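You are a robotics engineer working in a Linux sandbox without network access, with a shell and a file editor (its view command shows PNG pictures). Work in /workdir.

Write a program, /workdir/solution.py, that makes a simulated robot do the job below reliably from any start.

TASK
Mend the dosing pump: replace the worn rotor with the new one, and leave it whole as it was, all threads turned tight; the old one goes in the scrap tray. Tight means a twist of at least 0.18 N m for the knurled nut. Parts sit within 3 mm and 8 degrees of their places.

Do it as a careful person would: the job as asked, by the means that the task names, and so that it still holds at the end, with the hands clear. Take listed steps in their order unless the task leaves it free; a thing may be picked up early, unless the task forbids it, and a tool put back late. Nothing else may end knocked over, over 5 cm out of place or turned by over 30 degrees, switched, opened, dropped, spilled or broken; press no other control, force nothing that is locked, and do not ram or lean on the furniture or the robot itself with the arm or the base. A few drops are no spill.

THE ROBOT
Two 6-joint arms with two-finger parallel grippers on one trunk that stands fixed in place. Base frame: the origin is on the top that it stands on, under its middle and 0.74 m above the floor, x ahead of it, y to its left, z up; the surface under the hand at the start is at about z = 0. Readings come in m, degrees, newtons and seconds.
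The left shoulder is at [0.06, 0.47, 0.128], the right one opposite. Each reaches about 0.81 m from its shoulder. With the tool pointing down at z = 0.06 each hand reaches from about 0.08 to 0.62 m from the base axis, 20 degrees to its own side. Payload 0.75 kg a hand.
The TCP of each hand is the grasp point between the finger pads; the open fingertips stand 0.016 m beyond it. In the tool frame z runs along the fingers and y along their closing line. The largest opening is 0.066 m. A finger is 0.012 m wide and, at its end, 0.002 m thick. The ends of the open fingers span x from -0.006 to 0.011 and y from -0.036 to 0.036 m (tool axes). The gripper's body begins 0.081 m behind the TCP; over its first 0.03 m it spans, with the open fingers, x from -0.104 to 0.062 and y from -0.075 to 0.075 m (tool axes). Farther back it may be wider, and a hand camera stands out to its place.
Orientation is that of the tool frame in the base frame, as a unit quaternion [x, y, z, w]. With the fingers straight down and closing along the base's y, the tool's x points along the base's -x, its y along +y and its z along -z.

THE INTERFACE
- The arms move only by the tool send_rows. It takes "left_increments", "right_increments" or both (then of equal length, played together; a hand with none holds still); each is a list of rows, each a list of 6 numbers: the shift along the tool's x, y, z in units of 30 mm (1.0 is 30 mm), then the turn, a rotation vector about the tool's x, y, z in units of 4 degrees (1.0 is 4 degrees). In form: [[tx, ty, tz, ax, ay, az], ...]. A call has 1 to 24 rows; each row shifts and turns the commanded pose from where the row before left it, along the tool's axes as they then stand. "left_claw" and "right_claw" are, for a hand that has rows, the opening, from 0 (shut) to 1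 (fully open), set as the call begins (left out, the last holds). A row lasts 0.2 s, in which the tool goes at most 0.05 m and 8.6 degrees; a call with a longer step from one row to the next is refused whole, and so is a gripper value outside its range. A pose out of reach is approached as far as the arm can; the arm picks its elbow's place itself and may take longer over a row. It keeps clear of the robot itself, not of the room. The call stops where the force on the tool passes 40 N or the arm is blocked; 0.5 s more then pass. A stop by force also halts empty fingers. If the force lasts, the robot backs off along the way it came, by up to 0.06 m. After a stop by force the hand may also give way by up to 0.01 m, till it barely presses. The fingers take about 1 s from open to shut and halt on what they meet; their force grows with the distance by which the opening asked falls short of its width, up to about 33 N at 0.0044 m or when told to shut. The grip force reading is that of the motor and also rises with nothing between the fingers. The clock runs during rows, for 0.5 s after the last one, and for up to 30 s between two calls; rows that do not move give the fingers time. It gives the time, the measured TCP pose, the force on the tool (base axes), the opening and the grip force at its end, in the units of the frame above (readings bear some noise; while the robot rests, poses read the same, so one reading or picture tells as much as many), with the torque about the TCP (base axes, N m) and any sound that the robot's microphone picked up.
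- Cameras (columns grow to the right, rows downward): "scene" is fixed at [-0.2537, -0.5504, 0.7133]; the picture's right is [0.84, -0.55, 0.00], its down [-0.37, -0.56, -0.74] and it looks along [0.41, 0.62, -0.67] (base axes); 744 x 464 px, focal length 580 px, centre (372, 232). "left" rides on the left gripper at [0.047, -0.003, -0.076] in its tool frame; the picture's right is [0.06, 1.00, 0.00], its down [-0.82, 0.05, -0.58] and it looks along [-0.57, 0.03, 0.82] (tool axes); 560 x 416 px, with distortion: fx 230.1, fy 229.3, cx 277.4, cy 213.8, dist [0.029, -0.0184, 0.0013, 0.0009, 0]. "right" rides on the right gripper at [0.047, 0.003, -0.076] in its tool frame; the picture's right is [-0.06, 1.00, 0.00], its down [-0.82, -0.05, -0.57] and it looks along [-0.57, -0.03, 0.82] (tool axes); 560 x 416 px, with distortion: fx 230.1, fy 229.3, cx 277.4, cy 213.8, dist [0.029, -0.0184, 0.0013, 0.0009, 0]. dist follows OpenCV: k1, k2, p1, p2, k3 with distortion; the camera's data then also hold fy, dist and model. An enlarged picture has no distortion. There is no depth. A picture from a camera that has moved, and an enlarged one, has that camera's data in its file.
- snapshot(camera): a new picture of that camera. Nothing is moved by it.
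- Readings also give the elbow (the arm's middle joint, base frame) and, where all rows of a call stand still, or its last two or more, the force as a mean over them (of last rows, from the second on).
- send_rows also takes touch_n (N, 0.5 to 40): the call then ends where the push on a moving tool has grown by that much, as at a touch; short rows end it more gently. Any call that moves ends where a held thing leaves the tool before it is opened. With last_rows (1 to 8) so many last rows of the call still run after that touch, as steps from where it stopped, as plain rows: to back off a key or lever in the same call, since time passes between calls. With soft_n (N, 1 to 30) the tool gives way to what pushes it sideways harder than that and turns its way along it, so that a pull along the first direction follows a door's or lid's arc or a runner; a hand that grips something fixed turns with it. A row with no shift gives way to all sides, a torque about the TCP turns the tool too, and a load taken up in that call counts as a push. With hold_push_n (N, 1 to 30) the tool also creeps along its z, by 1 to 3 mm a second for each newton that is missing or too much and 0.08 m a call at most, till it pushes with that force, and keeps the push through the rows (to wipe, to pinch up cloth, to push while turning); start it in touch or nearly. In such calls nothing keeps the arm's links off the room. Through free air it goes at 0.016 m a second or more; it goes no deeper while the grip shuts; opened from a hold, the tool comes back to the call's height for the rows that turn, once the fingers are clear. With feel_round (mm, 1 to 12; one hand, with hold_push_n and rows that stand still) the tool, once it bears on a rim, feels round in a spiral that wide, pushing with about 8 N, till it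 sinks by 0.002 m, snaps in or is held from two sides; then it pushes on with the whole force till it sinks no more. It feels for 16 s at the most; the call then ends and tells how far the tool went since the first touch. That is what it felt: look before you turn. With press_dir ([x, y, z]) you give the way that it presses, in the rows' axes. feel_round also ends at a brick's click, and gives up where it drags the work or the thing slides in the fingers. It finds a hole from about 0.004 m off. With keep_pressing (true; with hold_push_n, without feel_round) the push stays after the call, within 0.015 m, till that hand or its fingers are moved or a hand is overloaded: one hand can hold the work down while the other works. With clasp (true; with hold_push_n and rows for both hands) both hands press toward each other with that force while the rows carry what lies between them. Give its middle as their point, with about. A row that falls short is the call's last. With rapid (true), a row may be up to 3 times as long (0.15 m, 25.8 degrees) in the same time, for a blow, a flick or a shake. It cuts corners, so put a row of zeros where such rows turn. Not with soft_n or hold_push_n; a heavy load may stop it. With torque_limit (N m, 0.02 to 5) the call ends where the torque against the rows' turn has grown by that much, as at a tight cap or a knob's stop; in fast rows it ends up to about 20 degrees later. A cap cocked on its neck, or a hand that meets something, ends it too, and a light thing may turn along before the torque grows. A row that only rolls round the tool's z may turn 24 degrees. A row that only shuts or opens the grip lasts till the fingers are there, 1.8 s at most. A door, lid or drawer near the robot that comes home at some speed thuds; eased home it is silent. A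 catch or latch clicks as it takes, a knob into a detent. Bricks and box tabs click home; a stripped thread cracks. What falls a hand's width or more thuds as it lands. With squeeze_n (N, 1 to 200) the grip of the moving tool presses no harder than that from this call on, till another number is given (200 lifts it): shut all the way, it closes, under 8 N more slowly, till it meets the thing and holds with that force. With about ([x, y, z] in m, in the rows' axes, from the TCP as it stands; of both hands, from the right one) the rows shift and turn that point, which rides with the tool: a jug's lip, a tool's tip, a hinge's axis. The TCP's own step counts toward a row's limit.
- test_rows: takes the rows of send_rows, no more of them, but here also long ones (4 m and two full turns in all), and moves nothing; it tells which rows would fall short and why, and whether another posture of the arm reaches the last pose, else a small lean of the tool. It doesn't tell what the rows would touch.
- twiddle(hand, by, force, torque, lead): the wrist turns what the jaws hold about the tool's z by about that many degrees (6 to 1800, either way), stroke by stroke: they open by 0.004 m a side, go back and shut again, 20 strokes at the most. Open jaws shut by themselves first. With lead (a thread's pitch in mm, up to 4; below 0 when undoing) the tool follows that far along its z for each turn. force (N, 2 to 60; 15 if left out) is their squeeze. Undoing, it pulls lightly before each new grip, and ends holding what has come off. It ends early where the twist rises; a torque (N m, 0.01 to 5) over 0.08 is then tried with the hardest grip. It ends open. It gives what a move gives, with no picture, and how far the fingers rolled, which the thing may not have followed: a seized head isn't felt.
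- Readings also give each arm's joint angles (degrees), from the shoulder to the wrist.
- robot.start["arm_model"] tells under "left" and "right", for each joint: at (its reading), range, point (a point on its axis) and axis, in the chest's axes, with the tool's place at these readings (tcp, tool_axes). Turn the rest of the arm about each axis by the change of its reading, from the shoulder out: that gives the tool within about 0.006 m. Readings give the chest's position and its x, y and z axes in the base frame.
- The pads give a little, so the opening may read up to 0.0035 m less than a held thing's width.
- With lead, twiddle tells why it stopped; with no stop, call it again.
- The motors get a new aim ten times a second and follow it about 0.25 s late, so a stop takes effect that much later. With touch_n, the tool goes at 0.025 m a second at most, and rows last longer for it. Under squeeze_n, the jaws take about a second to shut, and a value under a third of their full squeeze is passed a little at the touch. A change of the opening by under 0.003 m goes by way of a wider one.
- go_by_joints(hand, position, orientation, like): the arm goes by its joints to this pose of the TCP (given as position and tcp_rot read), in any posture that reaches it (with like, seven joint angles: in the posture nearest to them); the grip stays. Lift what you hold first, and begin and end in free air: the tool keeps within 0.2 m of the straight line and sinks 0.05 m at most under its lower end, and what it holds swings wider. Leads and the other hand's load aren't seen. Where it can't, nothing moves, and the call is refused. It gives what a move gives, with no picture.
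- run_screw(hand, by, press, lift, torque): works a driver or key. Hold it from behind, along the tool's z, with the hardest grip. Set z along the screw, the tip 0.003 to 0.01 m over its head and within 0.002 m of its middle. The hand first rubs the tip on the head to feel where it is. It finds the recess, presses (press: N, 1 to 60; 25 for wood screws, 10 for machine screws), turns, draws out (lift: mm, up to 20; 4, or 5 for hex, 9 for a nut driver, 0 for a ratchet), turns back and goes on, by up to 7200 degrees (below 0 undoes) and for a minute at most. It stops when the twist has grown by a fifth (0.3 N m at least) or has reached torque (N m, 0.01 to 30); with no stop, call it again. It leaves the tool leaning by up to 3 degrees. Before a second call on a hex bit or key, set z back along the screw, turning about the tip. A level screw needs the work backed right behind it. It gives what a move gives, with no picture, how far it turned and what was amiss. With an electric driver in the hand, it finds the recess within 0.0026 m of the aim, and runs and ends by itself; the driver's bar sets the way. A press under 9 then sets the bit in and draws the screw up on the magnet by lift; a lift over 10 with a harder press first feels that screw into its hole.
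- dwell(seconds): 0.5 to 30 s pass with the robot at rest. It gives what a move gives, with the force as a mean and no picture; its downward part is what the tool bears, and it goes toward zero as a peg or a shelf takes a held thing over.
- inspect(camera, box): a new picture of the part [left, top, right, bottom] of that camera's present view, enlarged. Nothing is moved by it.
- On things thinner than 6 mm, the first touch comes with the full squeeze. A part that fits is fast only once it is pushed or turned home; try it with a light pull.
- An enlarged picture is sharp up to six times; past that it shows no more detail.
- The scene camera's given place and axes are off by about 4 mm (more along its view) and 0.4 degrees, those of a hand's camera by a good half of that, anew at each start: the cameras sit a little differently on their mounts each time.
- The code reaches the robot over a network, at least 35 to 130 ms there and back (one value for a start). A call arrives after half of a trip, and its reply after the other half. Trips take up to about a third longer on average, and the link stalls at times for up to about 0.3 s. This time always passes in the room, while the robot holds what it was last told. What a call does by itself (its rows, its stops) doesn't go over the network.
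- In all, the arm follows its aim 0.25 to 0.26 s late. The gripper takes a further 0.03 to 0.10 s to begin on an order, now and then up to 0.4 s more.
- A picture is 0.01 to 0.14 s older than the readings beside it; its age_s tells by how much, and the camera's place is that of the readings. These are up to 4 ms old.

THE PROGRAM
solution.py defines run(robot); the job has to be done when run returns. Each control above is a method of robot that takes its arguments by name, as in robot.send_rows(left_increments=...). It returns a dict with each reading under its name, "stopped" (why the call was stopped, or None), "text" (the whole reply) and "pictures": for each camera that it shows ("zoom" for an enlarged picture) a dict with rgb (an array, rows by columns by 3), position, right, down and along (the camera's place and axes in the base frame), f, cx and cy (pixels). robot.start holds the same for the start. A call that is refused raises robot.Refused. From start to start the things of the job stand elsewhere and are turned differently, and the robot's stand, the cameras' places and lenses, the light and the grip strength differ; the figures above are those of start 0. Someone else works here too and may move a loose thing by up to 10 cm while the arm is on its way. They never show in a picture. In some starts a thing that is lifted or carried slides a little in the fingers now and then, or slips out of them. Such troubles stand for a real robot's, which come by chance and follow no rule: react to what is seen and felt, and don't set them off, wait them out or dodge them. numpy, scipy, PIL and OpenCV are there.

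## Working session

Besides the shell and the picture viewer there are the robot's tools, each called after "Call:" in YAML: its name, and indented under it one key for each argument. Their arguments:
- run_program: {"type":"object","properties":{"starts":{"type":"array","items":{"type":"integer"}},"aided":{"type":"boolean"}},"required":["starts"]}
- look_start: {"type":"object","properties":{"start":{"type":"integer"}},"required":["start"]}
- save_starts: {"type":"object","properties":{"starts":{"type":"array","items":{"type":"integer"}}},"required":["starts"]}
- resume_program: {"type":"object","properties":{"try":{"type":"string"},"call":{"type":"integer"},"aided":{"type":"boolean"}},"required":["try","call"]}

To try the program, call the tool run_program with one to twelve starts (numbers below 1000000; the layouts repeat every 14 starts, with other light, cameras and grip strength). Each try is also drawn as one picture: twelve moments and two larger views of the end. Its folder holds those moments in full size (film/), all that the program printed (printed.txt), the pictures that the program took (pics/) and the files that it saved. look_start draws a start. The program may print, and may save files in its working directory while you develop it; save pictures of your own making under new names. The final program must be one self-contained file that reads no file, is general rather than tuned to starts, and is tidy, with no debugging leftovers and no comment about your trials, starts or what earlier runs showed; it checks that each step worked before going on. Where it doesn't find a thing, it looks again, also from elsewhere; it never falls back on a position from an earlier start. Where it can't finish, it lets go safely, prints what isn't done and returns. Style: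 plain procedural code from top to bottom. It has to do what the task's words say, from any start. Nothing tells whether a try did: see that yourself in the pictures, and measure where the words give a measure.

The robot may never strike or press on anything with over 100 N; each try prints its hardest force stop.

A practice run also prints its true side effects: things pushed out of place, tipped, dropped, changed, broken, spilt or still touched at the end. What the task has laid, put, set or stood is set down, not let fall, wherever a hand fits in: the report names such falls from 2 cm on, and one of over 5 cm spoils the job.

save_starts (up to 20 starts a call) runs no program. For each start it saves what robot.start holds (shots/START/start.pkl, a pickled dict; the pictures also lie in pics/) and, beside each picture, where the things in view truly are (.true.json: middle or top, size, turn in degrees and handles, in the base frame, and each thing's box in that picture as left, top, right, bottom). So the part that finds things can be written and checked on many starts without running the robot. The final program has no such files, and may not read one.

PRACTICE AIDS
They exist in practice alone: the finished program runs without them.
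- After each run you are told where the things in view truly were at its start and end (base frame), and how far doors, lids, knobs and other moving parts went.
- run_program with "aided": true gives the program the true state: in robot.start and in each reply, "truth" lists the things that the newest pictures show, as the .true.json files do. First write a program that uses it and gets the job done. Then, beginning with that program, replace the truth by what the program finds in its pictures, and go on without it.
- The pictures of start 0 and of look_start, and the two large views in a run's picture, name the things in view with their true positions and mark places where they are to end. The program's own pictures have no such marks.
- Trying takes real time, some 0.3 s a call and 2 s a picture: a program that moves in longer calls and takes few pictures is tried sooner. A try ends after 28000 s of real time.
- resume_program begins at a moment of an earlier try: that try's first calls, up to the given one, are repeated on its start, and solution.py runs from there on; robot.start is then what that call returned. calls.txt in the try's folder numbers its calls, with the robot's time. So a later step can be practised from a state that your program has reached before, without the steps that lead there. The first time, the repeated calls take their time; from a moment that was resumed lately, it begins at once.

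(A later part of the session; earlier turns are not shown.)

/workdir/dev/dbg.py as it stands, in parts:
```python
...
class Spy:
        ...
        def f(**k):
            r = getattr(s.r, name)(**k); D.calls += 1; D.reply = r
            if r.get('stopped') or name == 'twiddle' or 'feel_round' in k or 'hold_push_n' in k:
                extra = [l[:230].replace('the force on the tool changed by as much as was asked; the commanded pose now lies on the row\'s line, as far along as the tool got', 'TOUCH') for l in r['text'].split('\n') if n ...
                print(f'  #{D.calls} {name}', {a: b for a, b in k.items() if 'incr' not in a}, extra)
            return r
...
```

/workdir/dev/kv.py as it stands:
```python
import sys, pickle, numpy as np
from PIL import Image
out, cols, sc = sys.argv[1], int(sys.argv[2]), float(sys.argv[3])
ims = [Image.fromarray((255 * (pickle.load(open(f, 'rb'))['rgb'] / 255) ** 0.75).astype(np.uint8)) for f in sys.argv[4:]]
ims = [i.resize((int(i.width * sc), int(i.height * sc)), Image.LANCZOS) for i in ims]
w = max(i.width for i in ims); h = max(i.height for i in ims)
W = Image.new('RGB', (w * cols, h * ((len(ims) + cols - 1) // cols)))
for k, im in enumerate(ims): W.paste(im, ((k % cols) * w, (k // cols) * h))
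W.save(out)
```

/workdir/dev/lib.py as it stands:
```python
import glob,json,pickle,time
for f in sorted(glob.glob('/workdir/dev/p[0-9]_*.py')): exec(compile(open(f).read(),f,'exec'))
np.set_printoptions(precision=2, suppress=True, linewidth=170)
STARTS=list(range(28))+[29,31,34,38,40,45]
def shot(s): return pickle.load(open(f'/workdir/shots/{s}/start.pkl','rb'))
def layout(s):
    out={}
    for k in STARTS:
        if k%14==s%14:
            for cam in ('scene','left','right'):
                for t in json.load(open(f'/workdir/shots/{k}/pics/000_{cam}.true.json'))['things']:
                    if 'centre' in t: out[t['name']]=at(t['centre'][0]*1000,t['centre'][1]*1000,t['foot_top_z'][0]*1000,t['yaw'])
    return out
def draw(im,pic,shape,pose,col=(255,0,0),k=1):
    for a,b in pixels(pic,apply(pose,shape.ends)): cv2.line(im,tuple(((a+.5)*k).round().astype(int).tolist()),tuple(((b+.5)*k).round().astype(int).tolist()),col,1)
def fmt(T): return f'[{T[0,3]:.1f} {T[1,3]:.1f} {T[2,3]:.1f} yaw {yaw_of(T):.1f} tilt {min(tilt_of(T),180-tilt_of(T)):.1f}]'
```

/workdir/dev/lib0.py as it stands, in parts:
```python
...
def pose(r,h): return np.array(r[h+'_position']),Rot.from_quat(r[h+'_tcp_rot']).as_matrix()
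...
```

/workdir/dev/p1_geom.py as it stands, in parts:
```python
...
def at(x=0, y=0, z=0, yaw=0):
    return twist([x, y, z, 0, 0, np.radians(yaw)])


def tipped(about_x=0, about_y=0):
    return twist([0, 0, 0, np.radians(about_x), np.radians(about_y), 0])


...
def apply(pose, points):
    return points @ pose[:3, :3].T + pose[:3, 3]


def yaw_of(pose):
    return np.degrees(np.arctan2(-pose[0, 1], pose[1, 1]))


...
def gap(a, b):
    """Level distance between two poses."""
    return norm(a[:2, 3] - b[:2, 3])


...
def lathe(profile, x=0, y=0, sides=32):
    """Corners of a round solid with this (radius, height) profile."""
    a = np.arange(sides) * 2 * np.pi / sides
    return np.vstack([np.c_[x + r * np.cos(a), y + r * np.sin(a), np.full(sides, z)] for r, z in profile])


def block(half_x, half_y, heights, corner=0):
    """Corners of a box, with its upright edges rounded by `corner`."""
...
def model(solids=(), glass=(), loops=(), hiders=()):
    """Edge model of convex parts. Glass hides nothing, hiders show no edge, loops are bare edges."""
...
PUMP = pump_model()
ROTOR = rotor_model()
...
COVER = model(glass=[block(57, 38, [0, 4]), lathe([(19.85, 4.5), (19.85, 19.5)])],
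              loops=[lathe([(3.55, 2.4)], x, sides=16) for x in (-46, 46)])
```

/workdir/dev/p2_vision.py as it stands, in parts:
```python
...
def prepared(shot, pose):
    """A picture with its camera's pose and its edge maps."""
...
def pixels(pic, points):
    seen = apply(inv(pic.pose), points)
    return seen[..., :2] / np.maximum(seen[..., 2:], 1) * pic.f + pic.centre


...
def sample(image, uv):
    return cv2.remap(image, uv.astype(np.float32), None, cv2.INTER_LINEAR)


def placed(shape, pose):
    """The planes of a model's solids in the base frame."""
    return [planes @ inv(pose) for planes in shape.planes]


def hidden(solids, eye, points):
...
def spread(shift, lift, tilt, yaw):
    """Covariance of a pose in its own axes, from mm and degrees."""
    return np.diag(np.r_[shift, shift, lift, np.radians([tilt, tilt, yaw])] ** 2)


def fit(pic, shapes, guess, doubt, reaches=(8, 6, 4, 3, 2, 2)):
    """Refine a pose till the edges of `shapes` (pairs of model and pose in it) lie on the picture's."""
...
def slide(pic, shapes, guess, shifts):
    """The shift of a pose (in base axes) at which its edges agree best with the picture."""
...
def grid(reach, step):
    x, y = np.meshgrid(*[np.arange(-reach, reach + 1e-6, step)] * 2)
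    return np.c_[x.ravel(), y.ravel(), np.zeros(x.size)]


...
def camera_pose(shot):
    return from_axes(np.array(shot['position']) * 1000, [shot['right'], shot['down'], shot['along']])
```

View /workdir/m1.png

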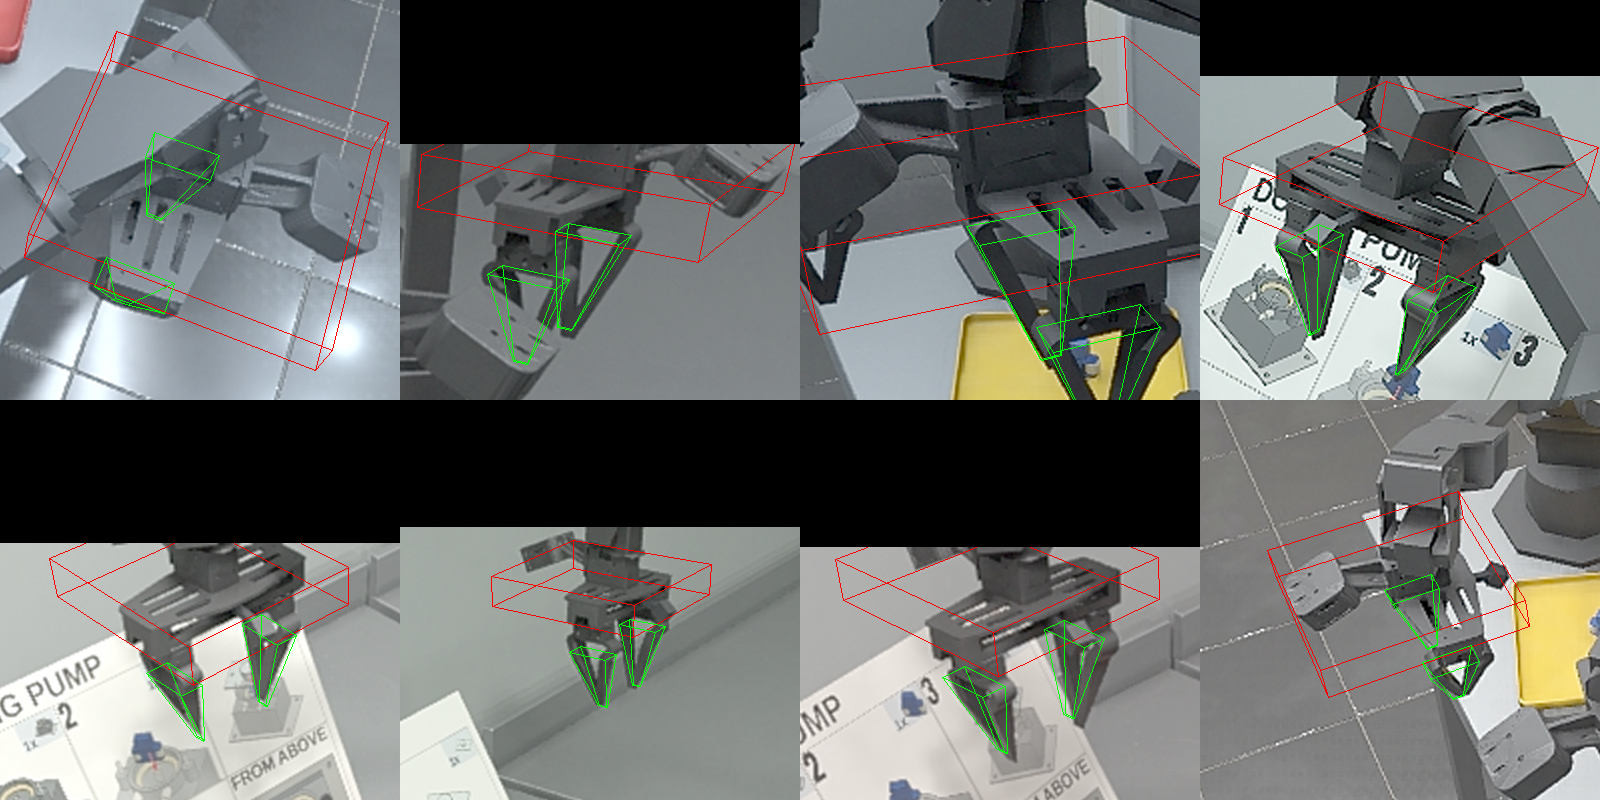

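```bash
cd /workdir/dev; cat > t9.py <<'E'
exec(open('lib.py').read())
pics={}
for s in STARTS:
    p=shot(s)['pictures']['scene']; pics[s]=prepared(p,camera_pose(p))
def total(shape,pose): return np.mean([slide(pics[s],[(shape,at())],pose,np.zeros((1,3)))[0] for s in STARTS[::2]])
res=[]
for r in (15,17,19,21):
  M=model([lathe([(r,0),(r,350)],sides=16)])
  for x in range(-25,6,5):
    for lean in range(-30,-5,3):
        res.append((round(total(M,at(x,0,100)@tipped(0,lean)),3),r,x,lean))
print(sorted(res)[::-1][:6])
res=[]
for r in (39,42,45,48):
  for h in (20,25,30,35):
    M=model([lathe([(r,0),(r,h)])])
    for x in (-6,-3,0,3,6): res.append((round(total(M,at(x)),3),r,h,x))
print(sorted(res)[::-1][:4])
# colours
for s in STARTS:
    pic=pics[s]; L=layout(s); wb=np.median(pic.rgb.reshape(-1,3),0); o=f'{s} wb {wb} '
    for n,z in(('new rotor',26),('scrap tray',4),('spares tray',4)):
        if n in L:
            u=pixels(pic,apply(L[n],np.array([[0,0,z]]*1))+0.)[0]
            if (u>5).all() and (u<pic.size-5).all():
                w=pic.rgb[int(u[1])-4:int(u[1])+5,int(u[0])-4:int(u[0])+5].reshape(-1,3)/wb*wb.mean()
                o+=f' {n[:6]} {w[np.argmax(np.ptp(w,axis=1))].round()}'
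    u=pixels(pic,np.array([[-50,0,200.]]))[0].astype(int); o+=f' mast {(pic.rgb[u[1],u[0]]/wb*wb.mean()).round()}'
    print(o)
E
python3 t9.py; ls /workdir/runs/013_start0/ /workdir/runs/012_start0 | head -80
```

```text
[(np.float64(0.512), 15, -5, -18), (np.float64(0.491), 15, 0, -18), (np.float64(0.451), 17, -5, -18), (np.float64(0.439), 15, 5, -21), (np.float64(0.423), 17, 0, -18), (np.float64(0.421), 15, -15, -15)]
[(np.float64(0.425), 45, 35, -3), (np.float64(0.424), 45, 35, 0), (np.float64(0.415), 48, 35, 0), (np.float64(0.409), 45, 35, 3)]
0 wb [85. 82. 77.]  new ro [ 65. 106. 194.] scrap  [173.  60.  57.] spares [220. 186.  49.] mast [95. 79. 34.]
1 wb [113. 121. 122.]  new ro [ 81. 135. 231.] scrap  [239.  83.  80.] spares [261. 221.  73.] mast [43. 48. 59.]
2 wb [82. 92. 88.]  new ro [259. 205.  72.] scrap  [219.  68.  66.] spares [251. 196.  61.] mast [29. 32. 43.]
3 wb [ 93. 106. 117.]  new ro [144. 125. 105.] scrap  [223.  75.  68.] spares [75. 77. 78.] mast [ 78.  84. 100.]
4 wb [ 90.  97. 104.]  new ro [212. 169.  62.] scrap  [209.  69.  67.] spares [240. 195.  49.] mast [158. 162. 168.]
5 wb [111. 113. 107.]  new ro [103. 152. 254.] scrap  [251.  89.  85.] spares [107.  96.  36.] mast [112. 101.  35.]
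6 wb [ 96. 102.  98.]  new ro [216. 164.  56.] scrap  [211.  61.  55.] mast [26. 29. 35.]
7 wb [77. 76. 65.]  new ro [ 54.  92. 181.] scrap  [174.  52.  49.] spares [208. 166.  47.] mast [27. 30. 38.]
8 wb [94. 88. 82.]  new ro [ 60. 101. 190.] scrap  [193.  78.  79.] spares [230. 197.  58.] mast [38. 45. 57.]
9 wb [83. 81. 74.]  new ro [ 74. 117. 209.] scrap  [202.  71.  65.] spares [236. 202.  64.] mast [236. 206.  77.]
10 wb [81. 92. 99.]  new ro [222. 170.  57.] scrap  [208.  60.  55.] spares [245. 187.  50.] mast [72. 76. 90.]
11 wb [91. 92. 87.]  new ro [ 56. 109. 208.] scrap  [194.  69.  67.] spares [44. 46. 59.] mast [27. 31. 41.]
12 wb [66. 69. 73.]  new ro [ 0.  9. 32.] scrap  [183.  63.  60.] spares [42. 50. 66.] mast [43. 49. 61.]
13 wb [85. 91. 89.]  new ro [234. 188.  53.] scrap  [201.  60.  57.] spares [246. 201.  60.] mast [45. 47. 59.]
14 wb [85. 88. 87.]  new ro [199. 162.  46.] scrap  [181.  65.  61.] spares [219. 178.  47.] mast [31. 34. 44.]
15 wb [90. 94. 90.]  new ro [ 63. 100. 177.] scrap  [176.  58.  56.] spares [204. 162.  42.] mast [26. 29. 37.]
16 wb [73. 76. 74.]  new ro [236. 187.  73.] scrap  [189.  59.  55.] spares [209. 162.  60.] mast [45. 47. 58.]
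17 wb [67. 70. 62.]  new ro [187. 148.  48.] scrap  [163.  49.  53.] spares [185. 146.  36.] mast [52. 58. 78.]
18 wb [87. 97. 95.]  new ro [ 65. 111. 209.] scrap  [222.  70.  67.] spares [266. 205.  58.] mast [37. 41. 46.]
19 wb [98. 95. 91.]  new ro [ 72. 123. 223.] scrap  [208.  86.  86.] spares [246. 218.  74.] mast [47. 50. 59.]
20 wb [ 96. 106. 107.]  new ro [ 65. 110. 198.] scrap  [203.  65.  60.] mast [24. 28. 34.]
21 wb [92. 98. 92.]  new ro [ 69. 109. 203.] scrap  [203.  67.  69.] spares [234. 191.  74.] mast [164. 163. 183.]
22 wb [93. 89. 86.]  new ro [ 51.  83. 150.] scrap  [207.  75.  71.] spares [245. 214.  71.] mast [101.  89.  39.]
23 wb [71. 79. 83.]  new ro [223. 174.  65.] scrap  [189.  57.  52.] spares [236. 184.  52.] mast [28. 31. 37.]
24 wb [108. 116. 114.]  new ro [202. 160.  90.] scrap  [225.  73.  67.] spares [231. 181.  48.] mast [54. 56. 67.]
25 wb [109. 108. 102.]  new ro [249. 206.  65.] scrap  [215.  74.  69.] spares [248. 208.  60.] mast [248. 213.  74.]
26 wb [101.  99.  98.]  new ro [218. 180.  60.] scrap  [213.  77.  72.] spares [230. 192.  65.] mast [69. 75. 91.]
27 wb [113. 115. 107.]  new ro [227. 183.  70.] scrap  [245.  80.  74.] spares [251. 244.  99.] mast [136. 136. 146.]
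29 wb [ 97. 102.  96.]  new ro [ 71. 122. 216.] scrap  [218.  68.  60.] mast [30. 34. 38.]
31 wb [99. 98. 93.]  new ro [190. 155.  56.] scrap  [205.  79.  76.] spares [219. 177.  51.] mast [88. 90. 89.]
34 wb [121. 130. 121.]  new ro [258. 219.  82.] scrap  [245.  78.  73.] mast [168. 165. 176.]
38 wb [78. 80. 80.]  new ro [205. 158.  49.] scrap  [44. 37. 37.] spares [181. 139.  34.] mast [182. 175. 174.]
40 wb [ 92. 100.  99.]  new ro [219. 173.  62.] scrap  [222.  77.  73.] spares [214. 168.  58.] mast [ 91.  97. 120.]
45 wb [122. 125. 119.]  new ro [21. 17. 17.] scrap  [246.  83.  77.] spares [255. 241. 131.] mast [122. 119. 122.]
/workdir/runs/012_start0:
calls.txt
ck_open.pkl
film
film.png
k0236_covpre.pkl
k0238_covgrip.pkl
k0240_covlift.pkl
k0248_covlow.pkl
k0254_covdown.pkl
k0256_covtray.pkl
k0258_covtray.pkl
k0260_covtray.pkl
k0263_covtray.pkl
k0266_new.pkl
k0268_new.pkl
k0270_new.pkl
k0273_new.pkl
k0275_new.pkl
k0279_open.pkl
k0282_open.pkl
k0285_open.pkl
k0289_open.pkl
k0292_open.pkl
k0295_open.pkl
o0224_001.jpg
o0227_002.jpg
o0235_003.jpg
o0242_004.jpg
o0278_005.jpg
o0281_006.jpg
o0284_007.jpg
o0288_008.jpg
o0291_009.jpg
o0294_010.jpg
pics
printed.txt
solution.py

/workdir/runs/013_start0/:
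calls.txt
ck_empty.pkl
film
film.png
k0325_rotpre.pkl
k0327_rotgrip.pkl
k0329_rotlift.pkl
k0332_tray.pkl
k0336_rotdown.pkl
k0341_empty.pkl
k0344_empty.pkl
k0347_empty.pkl
k0351_empty.pkl
k0354_empty.pkl
k0357_empty.pkl
o0300_001.jpg
o0301_002.jpg
o0304_003.jpg
o0306_004.jpg
o0315_005.jpg
o0331_006.jpg
o0340_007.jpg
o0343_008.jpg
o0346_009.jpg
o0350_010.jpg
o0353_011.jpg
o0356_012.jpg
pics
printed.txt
solution.py
```

```bash
cd /workdir; python3 dev/kv.py m1.png 4 0.7 runs/013_start0/k0332_tray.pkl runs/013_start0/k0336_rotdown.pkl runs/013_start0/k0329_rotlift.pkl runs/012_start0/k0256_covtray.pkl runs/012_start0/k0266_new.pkl runs/012_start0/k0279_open.pkl runs/012_start0/k0240_covlift.pkl $(ls runs/011_start0/k*nutabove.pkl | head -1)
cd dev; cat > t8.py <<'E'
exec(open('lib.py').read())
tiles=[]
LEAF=model([np.array([[x,y,z] for x in(-210,210) for y,z in((-96.5,0),(96.5,0),(0,265))])])
MAST=model([lathe([(45,0),(45,35)],sides=12),apply(at(30)@tipped(0,-18),lathe([(15,0),(15,600)],sides=8))])
for s in [0,2,7,11,17,20]:
    st=shot(s); p=st['pictures']['scene']; pic=prepared(p,camera_pose(p)); L=layout(s)
    im=(255*(pic.rgb/255)**.7).astype(np.uint8).copy()
    if 'dosing pump leaflet' in L: draw(im,pic,LEAF,L['dosing pump leaflet'])
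    draw(im,pic,MAST,at(),(0,255,0))
    tiles.append(im)
cv2.imwrite('../m2.png',np.vstack([np.hstack(tiles[:2]),np.hstack(tiles[2:4]),np.hstack(tiles[4:])])[...,::-1])
E
python3 t8.py
```

```text
(no output)
```

View /workdir/m1.png

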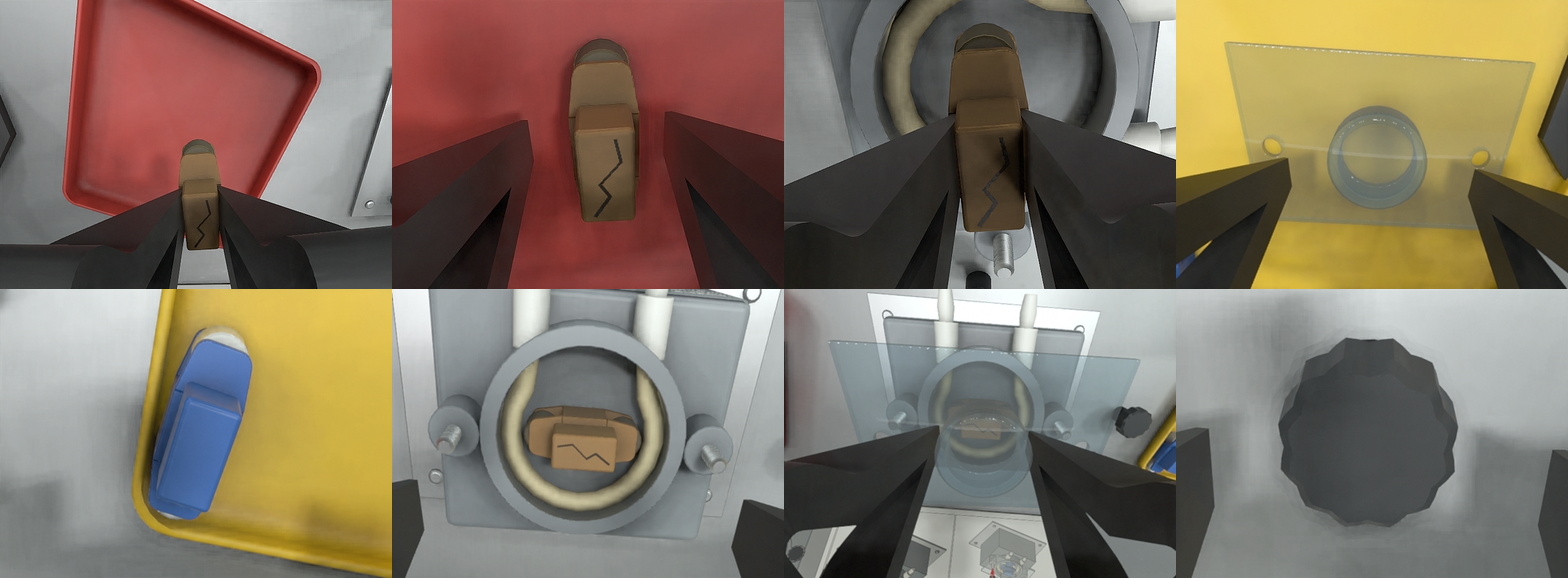

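View /workdir/m2.png

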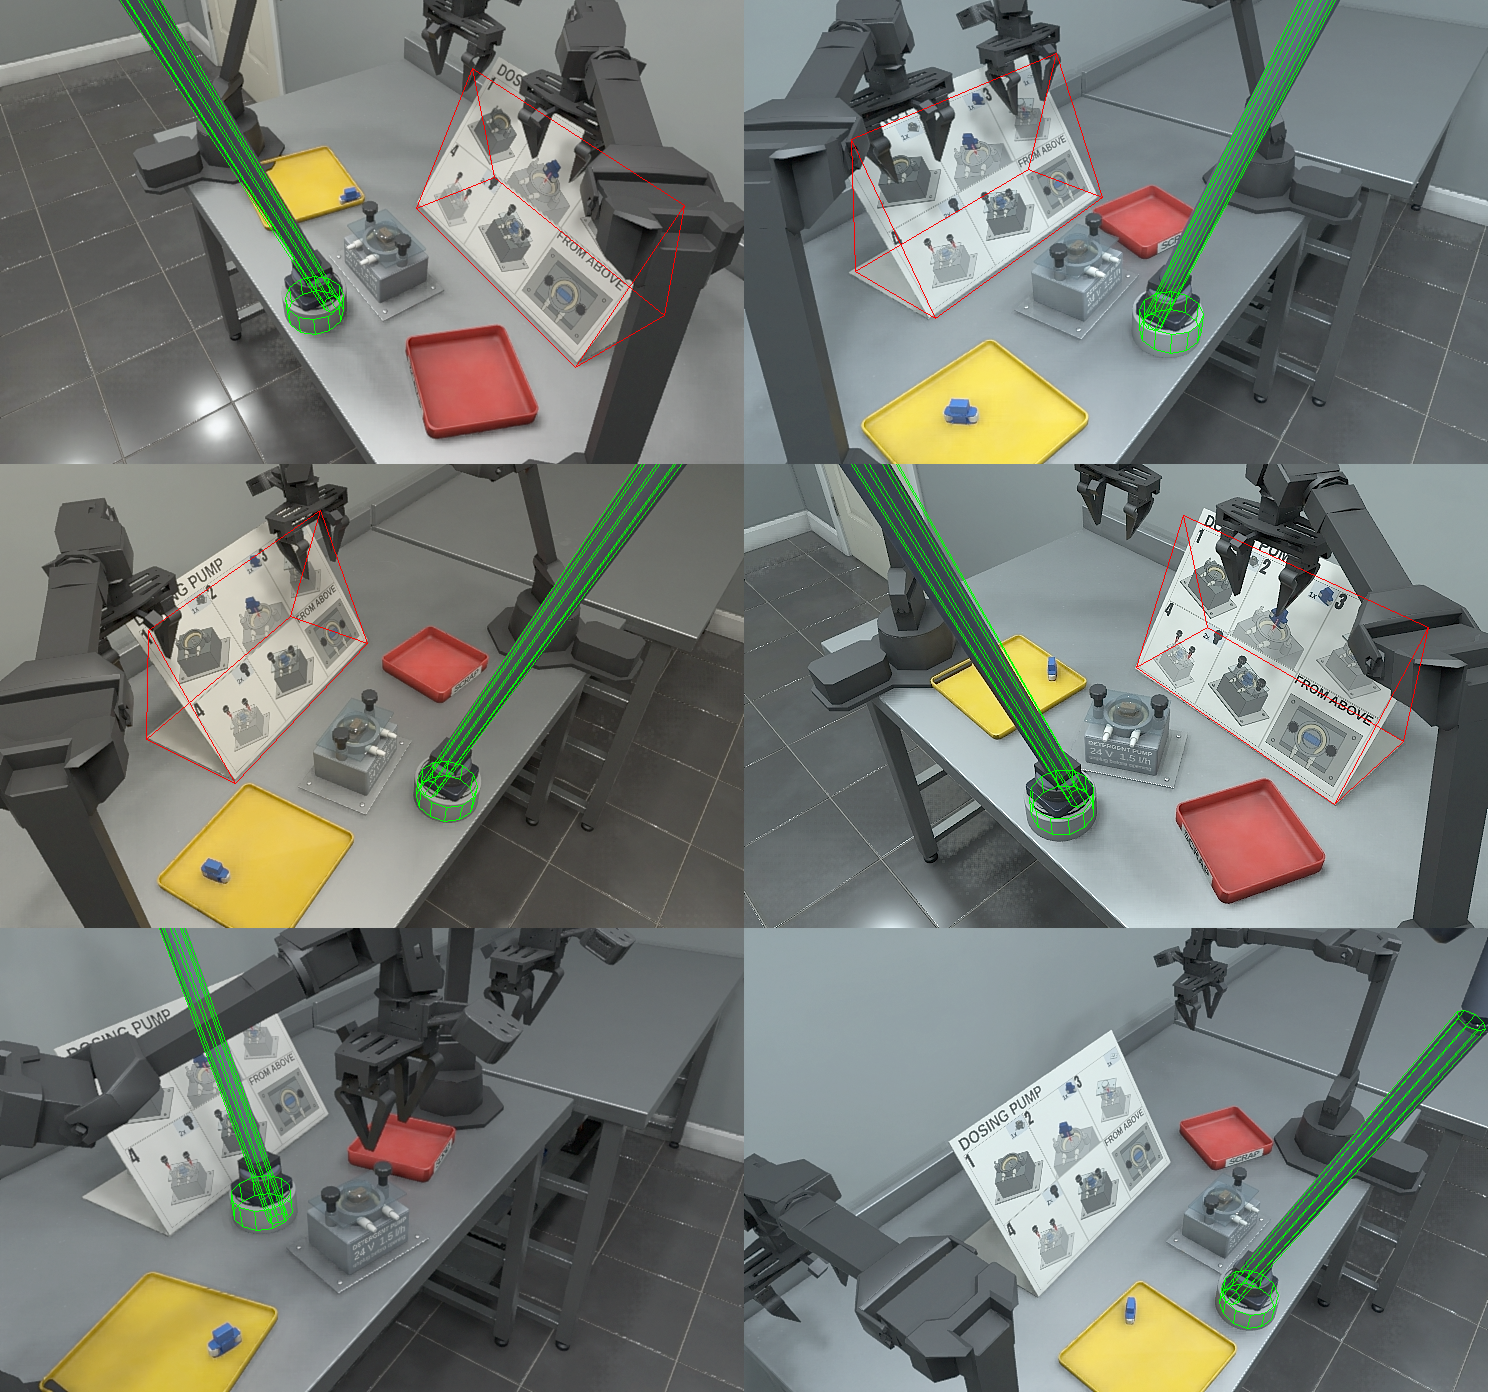

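```bash
cd /workdir/dev; cat > t9.py <<'E'
exec(open('lib.py').read())
pics={};Ls={}
for s in STARTS:
    p=shot(s)['pictures']['scene']; pics[s]=prepared(p,camera_pose(p)); Ls[s]=layout(s)
def total(shape,name): return np.mean([slide(pics[s],[(shape,at())],Ls[s][name],grid(6,2))[0] for s in STARTS if name in Ls[s]])
res=[]
for ry in range(20,100,5):
  for h in (260,265):
    M=model([np.array([[x,y,z] for x in(-210,210) for y,z in((-96.5,0),(96.5,0),(ry,h))])])
    res.append((round(total(M,'dosing pump leaflet'),3),ry,h))
print(sorted(res)[::-1][:6])
for name,H,hs in(('scrap tray',75,(28,30)),('spares tray',100,(12,14))):
  res=[]
  for top in(H-1,H):
   for bot in(H-6,H-3,H):
    for h in hs:
     for inner in(None,3,5):
      M=model([np.vstack([block(bot,bot,[0],10),block(top,top,[h],10)])],loops=[block(top-inner,top-inner,[h],8)] if inner else [])
      res.append((round(total(M,name),3),top,bot,h,inner or 0))
  print(sorted(res)[::-1][:6])
E
python3 t9.py
```

```text
[(np.float64(0.504), 50, 265), (np.float64(0.499), 55, 260), (np.float64(0.498), 55, 265), (np.float64(0.493), 45, 265), (np.float64(0.488), 60, 260), (np.float64(0.485), 50, 260)]
[(np.float64(0.731), 75, 75, 28, 0), (np.float64(0.731), 74, 72, 28, 0), (np.float64(0.73), 74, 75, 28, 0), (np.float64(0.729), 75, 72, 28, 0), (np.float64(0.726), 75, 75, 30, 0), (np.float64(0.721), 75, 75, 28, 3)]
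[(np.float64(0.732), 99, 97, 12, 0), (np.float64(0.728), 100, 100, 12, 0), (np.float64(0.728), 100, 97, 12, 0), (np.float64(0.725), 99, 100, 12, 0), (np.float64(0.725), 99, 94, 12, 0), (np.float64(0.721), 100, 94, 12, 0)]
```

```bash
cd /workdir/dev; cat > t10.py <<'E'
exec(open('lib.py').read())
import sys
LEAFLET = model([np.array([[x, y, z] for x in (-210, 210) for y, z in ((-96.5, 0), (96.5, 0), (52, 265))])])
SCRAP = model([block(74.5, 74.5, [0, 29], 10)]); SPARES = model([block(99.5, 99.5, [0, 13], 10)])
MAST = model([lathe([(45, 0), (45, 35)], sides=12), lathe([(30, 35), (26, 75)], sides=8), apply(at(30) @ tipped(0, -18), lathe([(16, 0), (16, 600)], sides=8))])
KNOB = model([lathe([(6.9, 0), (6.9, 20)], sides=16), lathe([(12.5, 20), (12.5, 31)], sides=24)])
def outline(pic, shape, pose, step=4):
    eye = pic.pose[:3, 3]
    facing = np.einsum('ijk,ik->ij', shape.normals, apply(inv(pose), eye) - shape.ends[:, 0]) >= 0
    sharp = (shape.normals[:, 0] * shape.normals[:, 1]).sum(1) < 0.6
    ends = apply(pose, shape.ends[(facing[:, 0] != facing[:, 1]) | (facing.all(1) & sharp)])
    along = np.diff(pixels(pic, ends), axis=1)[:, 0]
    length = norm(along, axis=1).clip(1e-6, 2000)
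    marks = np.arange(step / 2, length.sum(), step)
    k = np.searchsorted(np.cumsum(length), marks)
    points = ends[k, 1] + (ends[k, 0] - ends[k, 1]) * ((np.cumsum(length)[k] - marks) / length[k])[:, None]
    uv = pixels(pic, points)
    shown = ((uv > 3) & (uv < pic.size - 4)).all(1) | (not getattr(pic,'clip',True))
    shown[shown] = ~hidden(placed(shape, pose) + pic.hiders, eye, points[shown])
    along = along[k[shown]]
    return points[shown], along[:, ::-1] * [-1, 1] / norm(along, axis=1, keepdims=True)
def slide(pic, shapes, guess, shifts, step=7):
    view = Record(**{**vars(pic), 'hiders': pic.hiders + [p for s, o in shapes for p in placed(s, guess @ o)]})
    points, normals = map(np.vstack, zip(*[outline(view, s, guess @ o, step) for s, o in shapes]))
    if len(points) < 12:
        return 0, guess
    grain = sample(pic.grain, pixels(pic, points + shifts[:, None]))
    wanted = np.c_[normals[:, 0] ** 2 - normals[:, 1] ** 2, 2 * normals[:, 0] * normals[:, 1]]
    scores = np.einsum('ijk,jk->i', grain, wanted) / len(points)
    return scores.max(), at(*shifts[scores.argmax()]) @ guess
def sweep(pic, th, middle, reach, R=35):
    corners=np.vstack([apply(o,s.corners) for s,o in th.shapes]); radius=norm(corners[:,:2],axis=1).max()
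    sharp = pic.f / norm(middle - pic.pose[:3,3]); scale=min(1,R/(radius*sharp))
    small = prepared(dict(rgb=cv2.resize(pic.rgb,None,fx=scale,fy=scale,interpolation=cv2.INTER_AREA),f=pic.f*scale,cx=(pic.centre[0]+.5)*scale,cy=(pic.centre[1]+.5)*scale),pic.pose); small.clip=False
    spots = middle + grid(reach, 2.5/(scale*sharp))
    mid = spots+[0,0,th.h]; uv=pixels(pic,mid)
    ok=((uv>0)&(uv<pic.size)).all(1)
    spots,uv,mid=spots[ok],uv[ok],mid[ok]
    if th.tint:
        c=pic.rgb[uv[:,1].astype(int),uv[:,0].astype(int)]/pic.white+.05
        spots=spots[th.tint(*c.T)]
    keys=np.unique((spots[:,:2]-middle[:2]+100)//200,axis=0,return_inverse=True)[1].ravel() if len(spots) else np.array([])
    tries=[]
    for k in np.unique(keys):
        g=spots[keys==k]; c=g.mean(0)
        for yaw in np.arange(0,th.sym,np.degrees(4.5/(radius*sharp*scale))):
            tries.append(slide(small,th.shapes,at(*c,yaw),g-c,4))
    return sorted(tries,key=lambda t:-t[0])
TH={'dosing pump':Record(shapes=[(PUMP,at()),(COVER,at(z=84)),(KNOB,at(46,0,88)),(KNOB,at(-46,0,88))],sym=360,h=60,tint=lambda r,g,b:np.maximum(r,g)<1.5*b),
 'dosing pump leaflet':Record(shapes=[(LEAFLET,at())],sym=360,h=100,tint=None),
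 'scrap tray':Record(shapes=[(SCRAP,at())],sym=90,h=10,tint=lambda r,g,b:r>1.9*np.maximum(g,b)),
 'spares tray':Record(shapes=[(SPARES,at())],sym=90,h=5,tint=lambda r,g,b:(g>1.8*b)&(r>1.8*b)),
 'new rotor':Record(shapes=[(ROTOR,at())],sym=180,h=22,tint=lambda r,g,b:(b>2*r)&(b>1.35*g)),
}
name=sys.argv[1]; th=TH[name]
for s in (STARTS if len(sys.argv)<3 else eval(sys.argv[2])):
    p=shot(s)['pictures']['scene']; pic=prepared(p,camera_pose(p)); pic.white=np.median(pic.rgb.reshape(-1,3),0); L=layout(s)
    t=time.time(); tries=sweep(pic,th,np.array([150,0,4. if name=='new rotor' else 0]),400)
    pic.hiders=placed(MAST,at())
    fs=[fit(pic,th.shapes,T,spread(10,3,0.4,4)) for _,T in tries[:8]]
    if not fs: print(s,'none'); continue
    k=int(np.argmax([f.score for f in fs])); f=fs[k]
    other=[(a,g.score) for (a,_),g in zip(tries,fs) if gap(g.pose,f.pose)>30]; nxt=[a for a,T in tries if gap(T,f.pose)>40][:1]
    e=inv(L[name])@f.pose if name in L else None
    print(s,f'{time.time()-t:.1f}s rank {k} slide {tries[k][0]:.2f} next {np.array(nxt)} fit {f.score:.2f} other {max([o[1] for o in other]+[0]):.2f}',fmt(f.pose) if e is None else f'err {e[:3,3]} {(yaw_of(e)+th.sym/2)%th.sym-th.sym/2:.1f}',flush=True)
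E
export OMP_NUM_THREADS=1 OPENBLAS_NUM_THREADS=1; (python3 t10.py 'dosing pump' > o1.txt &  python3 t10.py 'dosing pump leaflet' > o2.txt; python3 t10.py 'scrap tray' > o3.txt; python3 t10.py 'spares tray' > o4.txt;  python3 t10.py 'new rotor' > o5.txt; wait); cat o1.txt o2.txt
```

```text
Still running in the background as job /tmp/bash_jobs.1000/211db5aa0fed (pid 2965).
```

```bash
cd /workdir/dev; cat o1.txt o2.txt; wc -l o?.txt
```

```text
0 53.3s rank 0 slide 0.30 next [0.3] fit 0.58 other 0.30 err [-5.28  5.19  0.69] 0.2
1 44.5s rank 5 slide 0.28 next [0.29] fit 0.30 other 0.28 err [301.01  90.08  -0.07] -170.0
2 40.8s rank 4 slide 0.26 next [0.27] fit 0.57 other 0.29 err [-6.56  2.76 -1.38] 0.4
3 42.7s rank 6 slide 0.27 next [0.29] fit 0.40 other 0.27 err [-3.42  2.62 -0.33] -0.5
4 48.9s rank 3 slide 0.31 next [0.27] fit 0.29 other 0.19 err [ -18.79 -171.15    0.09] 179.6
5 45.1s rank 7 slide 0.25 next [0.29] fit 0.58 other 0.31 err [-13.51   8.71  -0.56] -178.8
6 44.8s rank 7 slide 0.26 next [0.27] fit 0.31 other 0.29 err [-3.53 -5.81  0.17] 106.6
7 42.7s rank 0 slide 0.31 next [0.29] fit 0.60 other 0.29 err [ 3.04  0.23 -0.07] 0.1
8 40.5s rank 3 slide 0.34 next [0.36] fit 0.25 other 0.14 err [  83.26 -143.7     0.06] 26.2
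9 38.4s rank 1 slide 0.28 next [0.27] fit 0.56 other 0.31 err [-0.99  5.99 -0.27] 0.0
10 42.7s rank 4 slide 0.26 next [0.29] fit 0.28 other 0.28 err [ -58.04 -188.42    0.06] 112.8
11 39.9s rank 1 slide 0.34 next [0.31] fit 0.57 other 0.22 err [ 0.59 -6.01 -0.37] 1.1
12 40.6s rank 4 slide 0.26 next [0.29] fit 0.47 other 0.23 err [10.44 -3.2  -0.99] -0.4
0 4.0s rank 6 slide 0.38 next [0.4] fit 0.24 other 0.22 err [  27.58 -424.84    0.4 ] 174.9
1 3.9s rank 0 slide 0.73 next [0.46] fit 0.88 other 0.36 err [-3.08  1.59  0.66] -0.0
2 4.8s rank 3 slide 0.37 next [0.44] fit 0.63 other 0.23 err [-5.33  6.54 -0.5 ] -0.0
3 4.5s rank 0 slide 0.59 next [0.44] fit 0.88 other 0.23 [-194.0 76.4 -2.1 yaw 94.8 tilt 0.1]
4 3.8s rank 7 slide 0.40 next [0.52] fit 0.26 other 0.25 err [ -58.38 -236.86    0.73] 87.6
5 4.3s rank 7 slide 0.40 next [0.45] fit 0.33 other 0.24 err [ 2.03  6.26 -0.41] 14.8
6 3.7s rank 6 slide 0.41 next [0.51] fit 0.69 other 0.32 [393.2 -28.9 -1.4 yaw -88.3 tilt 0.2]
7 5.1s rank 0 slide 0.49 next [0.4] fit 0.73 other 0.17 err [3.92 3.46 1.39] -0.1
8 5.1s rank 7 slide 0.40 next [0.51] fit 0.26 other 0.22 err [319.74  -5.52   0.72] 177.6
9 5.5s rank 7 slide 0.37 next [0.41] fit 0.23 other 0.19 err [ 142.26 -405.62   -0.27] -176.5
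10 3.9s rank 0 slide 0.57 next [0.46] fit 0.61 other 0.26 [-207.7 22.0 0.0 yaw 91.6 tilt 0.0]
11 5.9s rank 7 slide 0.35 next [0.48] fit 0.50 other 0.24 err [ 3.13  2.65 -2.24] -0.9
12 4.4s rank 0 slide 0.50 next [0.47] fit 0.60 other 0.34 [-155.2 91.9 0.6 yaw 87.8 tilt 0.1]
13 6.0s rank 1 slide 0.45 next [0.48] fit 0.64 other 0.43 err [12.7  -2.1  -1.45] 0.2
14 3.8s rank 3 slide 0.40 next [0.41] fit 0.28 other 0.19 err [ 122.1  -317.04    0.1 ] 0.5
15 3.7s rank 0 slide 0.45 next [0.41] fit 0.55 other 0.27 err [1.31 1.16 2.72] -0.2
16 5.5s rank 2 slide 0.41 next [0.47] fit 0.23 other 0.23 err [ -24.25 -248.13    0.36] 98.9
17 3.7s rank 1 slide 0.39 next [0.41] fit 0.44 other 0.39 [360.8 29.8 -2.1 yaw -90.1 tilt 0.1]
18 4.5s rank 3 slide 0.40 next [0.45] fit 0.24 other 0.23 err [-198.79 -268.68   -0.2 ] 9.5
19 3.2s rank 1 slide 0.48 next [0.49] fit 0.57 other 0.18 err [ 2.01 -7.5  -0.76] -0.1
20 3.8s rank 1 slide 0.56 next [0.43] fit 0.79 other 0.30 [388.4 -9.3 -0.5 yaw -88.0 tilt 0.3]
21 4.1s rank 5 slide 0.41 next [0.45] fit 0.70 other 0.56 err [-199.29 -531.05    0.  ] -7.1
22 4.0s rank 3 slide 0.47 next [0.52] fit 0.48 other 0.40 err [ 263.02 -560.15   -0.13] -175.8
23 4.1s rank 3 slide 0.43 next [0.47] fit 0.52 other 0.37 err [-191.72 -539.35   -0.02] 176.7
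24 5.0s rank 4 slide 0.46 next [0.49] fit 0.28 other 0.23 [-131.4 377.6 -0.1 yaw 72.3 tilt 0.0]
25 3.8s rank 0 slide 0.49 next [0.47] fit 0.73 other 0.36 err [17.24  3.06  0.32] -0.5
26 3.8s rank 1 slide 0.41 next [0.41] fit 0.54 other 0.27 [-177.3 80.5 0.4 yaw 88.1 tilt 0.1]
27 3.7s rank 0 slide 0.58 next [0.48] fit 0.42 other 0.39 err [-242.77 -349.29    0.34] 4.4
29 3.6s rank 1 slide 0.53 next [0.36] fit 0.79 other 0.17 err [ 4.59  5.57 -1.  ] -0.9
31 3.9s rank 1 slide 0.49 next [0.46] fit 0.75 other 0.25 [-189.4 72.6 1.6 yaw 94.4 tilt 0.3]
34 3.7s rank 4 slide 0.40 next [0.43] fit 0.59 other 0.25 [394.3 -16.5 1.6 yaw -88.3 tilt 0.2]
38 3.8s rank 0 slide 0.57 next [0.4] fit 0.60 other 0.33 [-173.7 13.2 -2.0 yaw 90.4 tilt 0.0]
40 4.0s rank 0 slide 0.56 next [0.49] fit 0.84 other 0.23 [-162.7 67.4 -2.0 yaw 88.9 tilt 0.0]
45 3.8s rank 2 slide 0.49 next [0.52] fit 0.56 other 0.40 [-178.0 77.3 -1.0 yaw 94.8 tilt 0.1]
   13 o1.txt
   34 o2.txt
   34 o3.txt
   34 o4.txt
   34 o5.txt
  149 total
```

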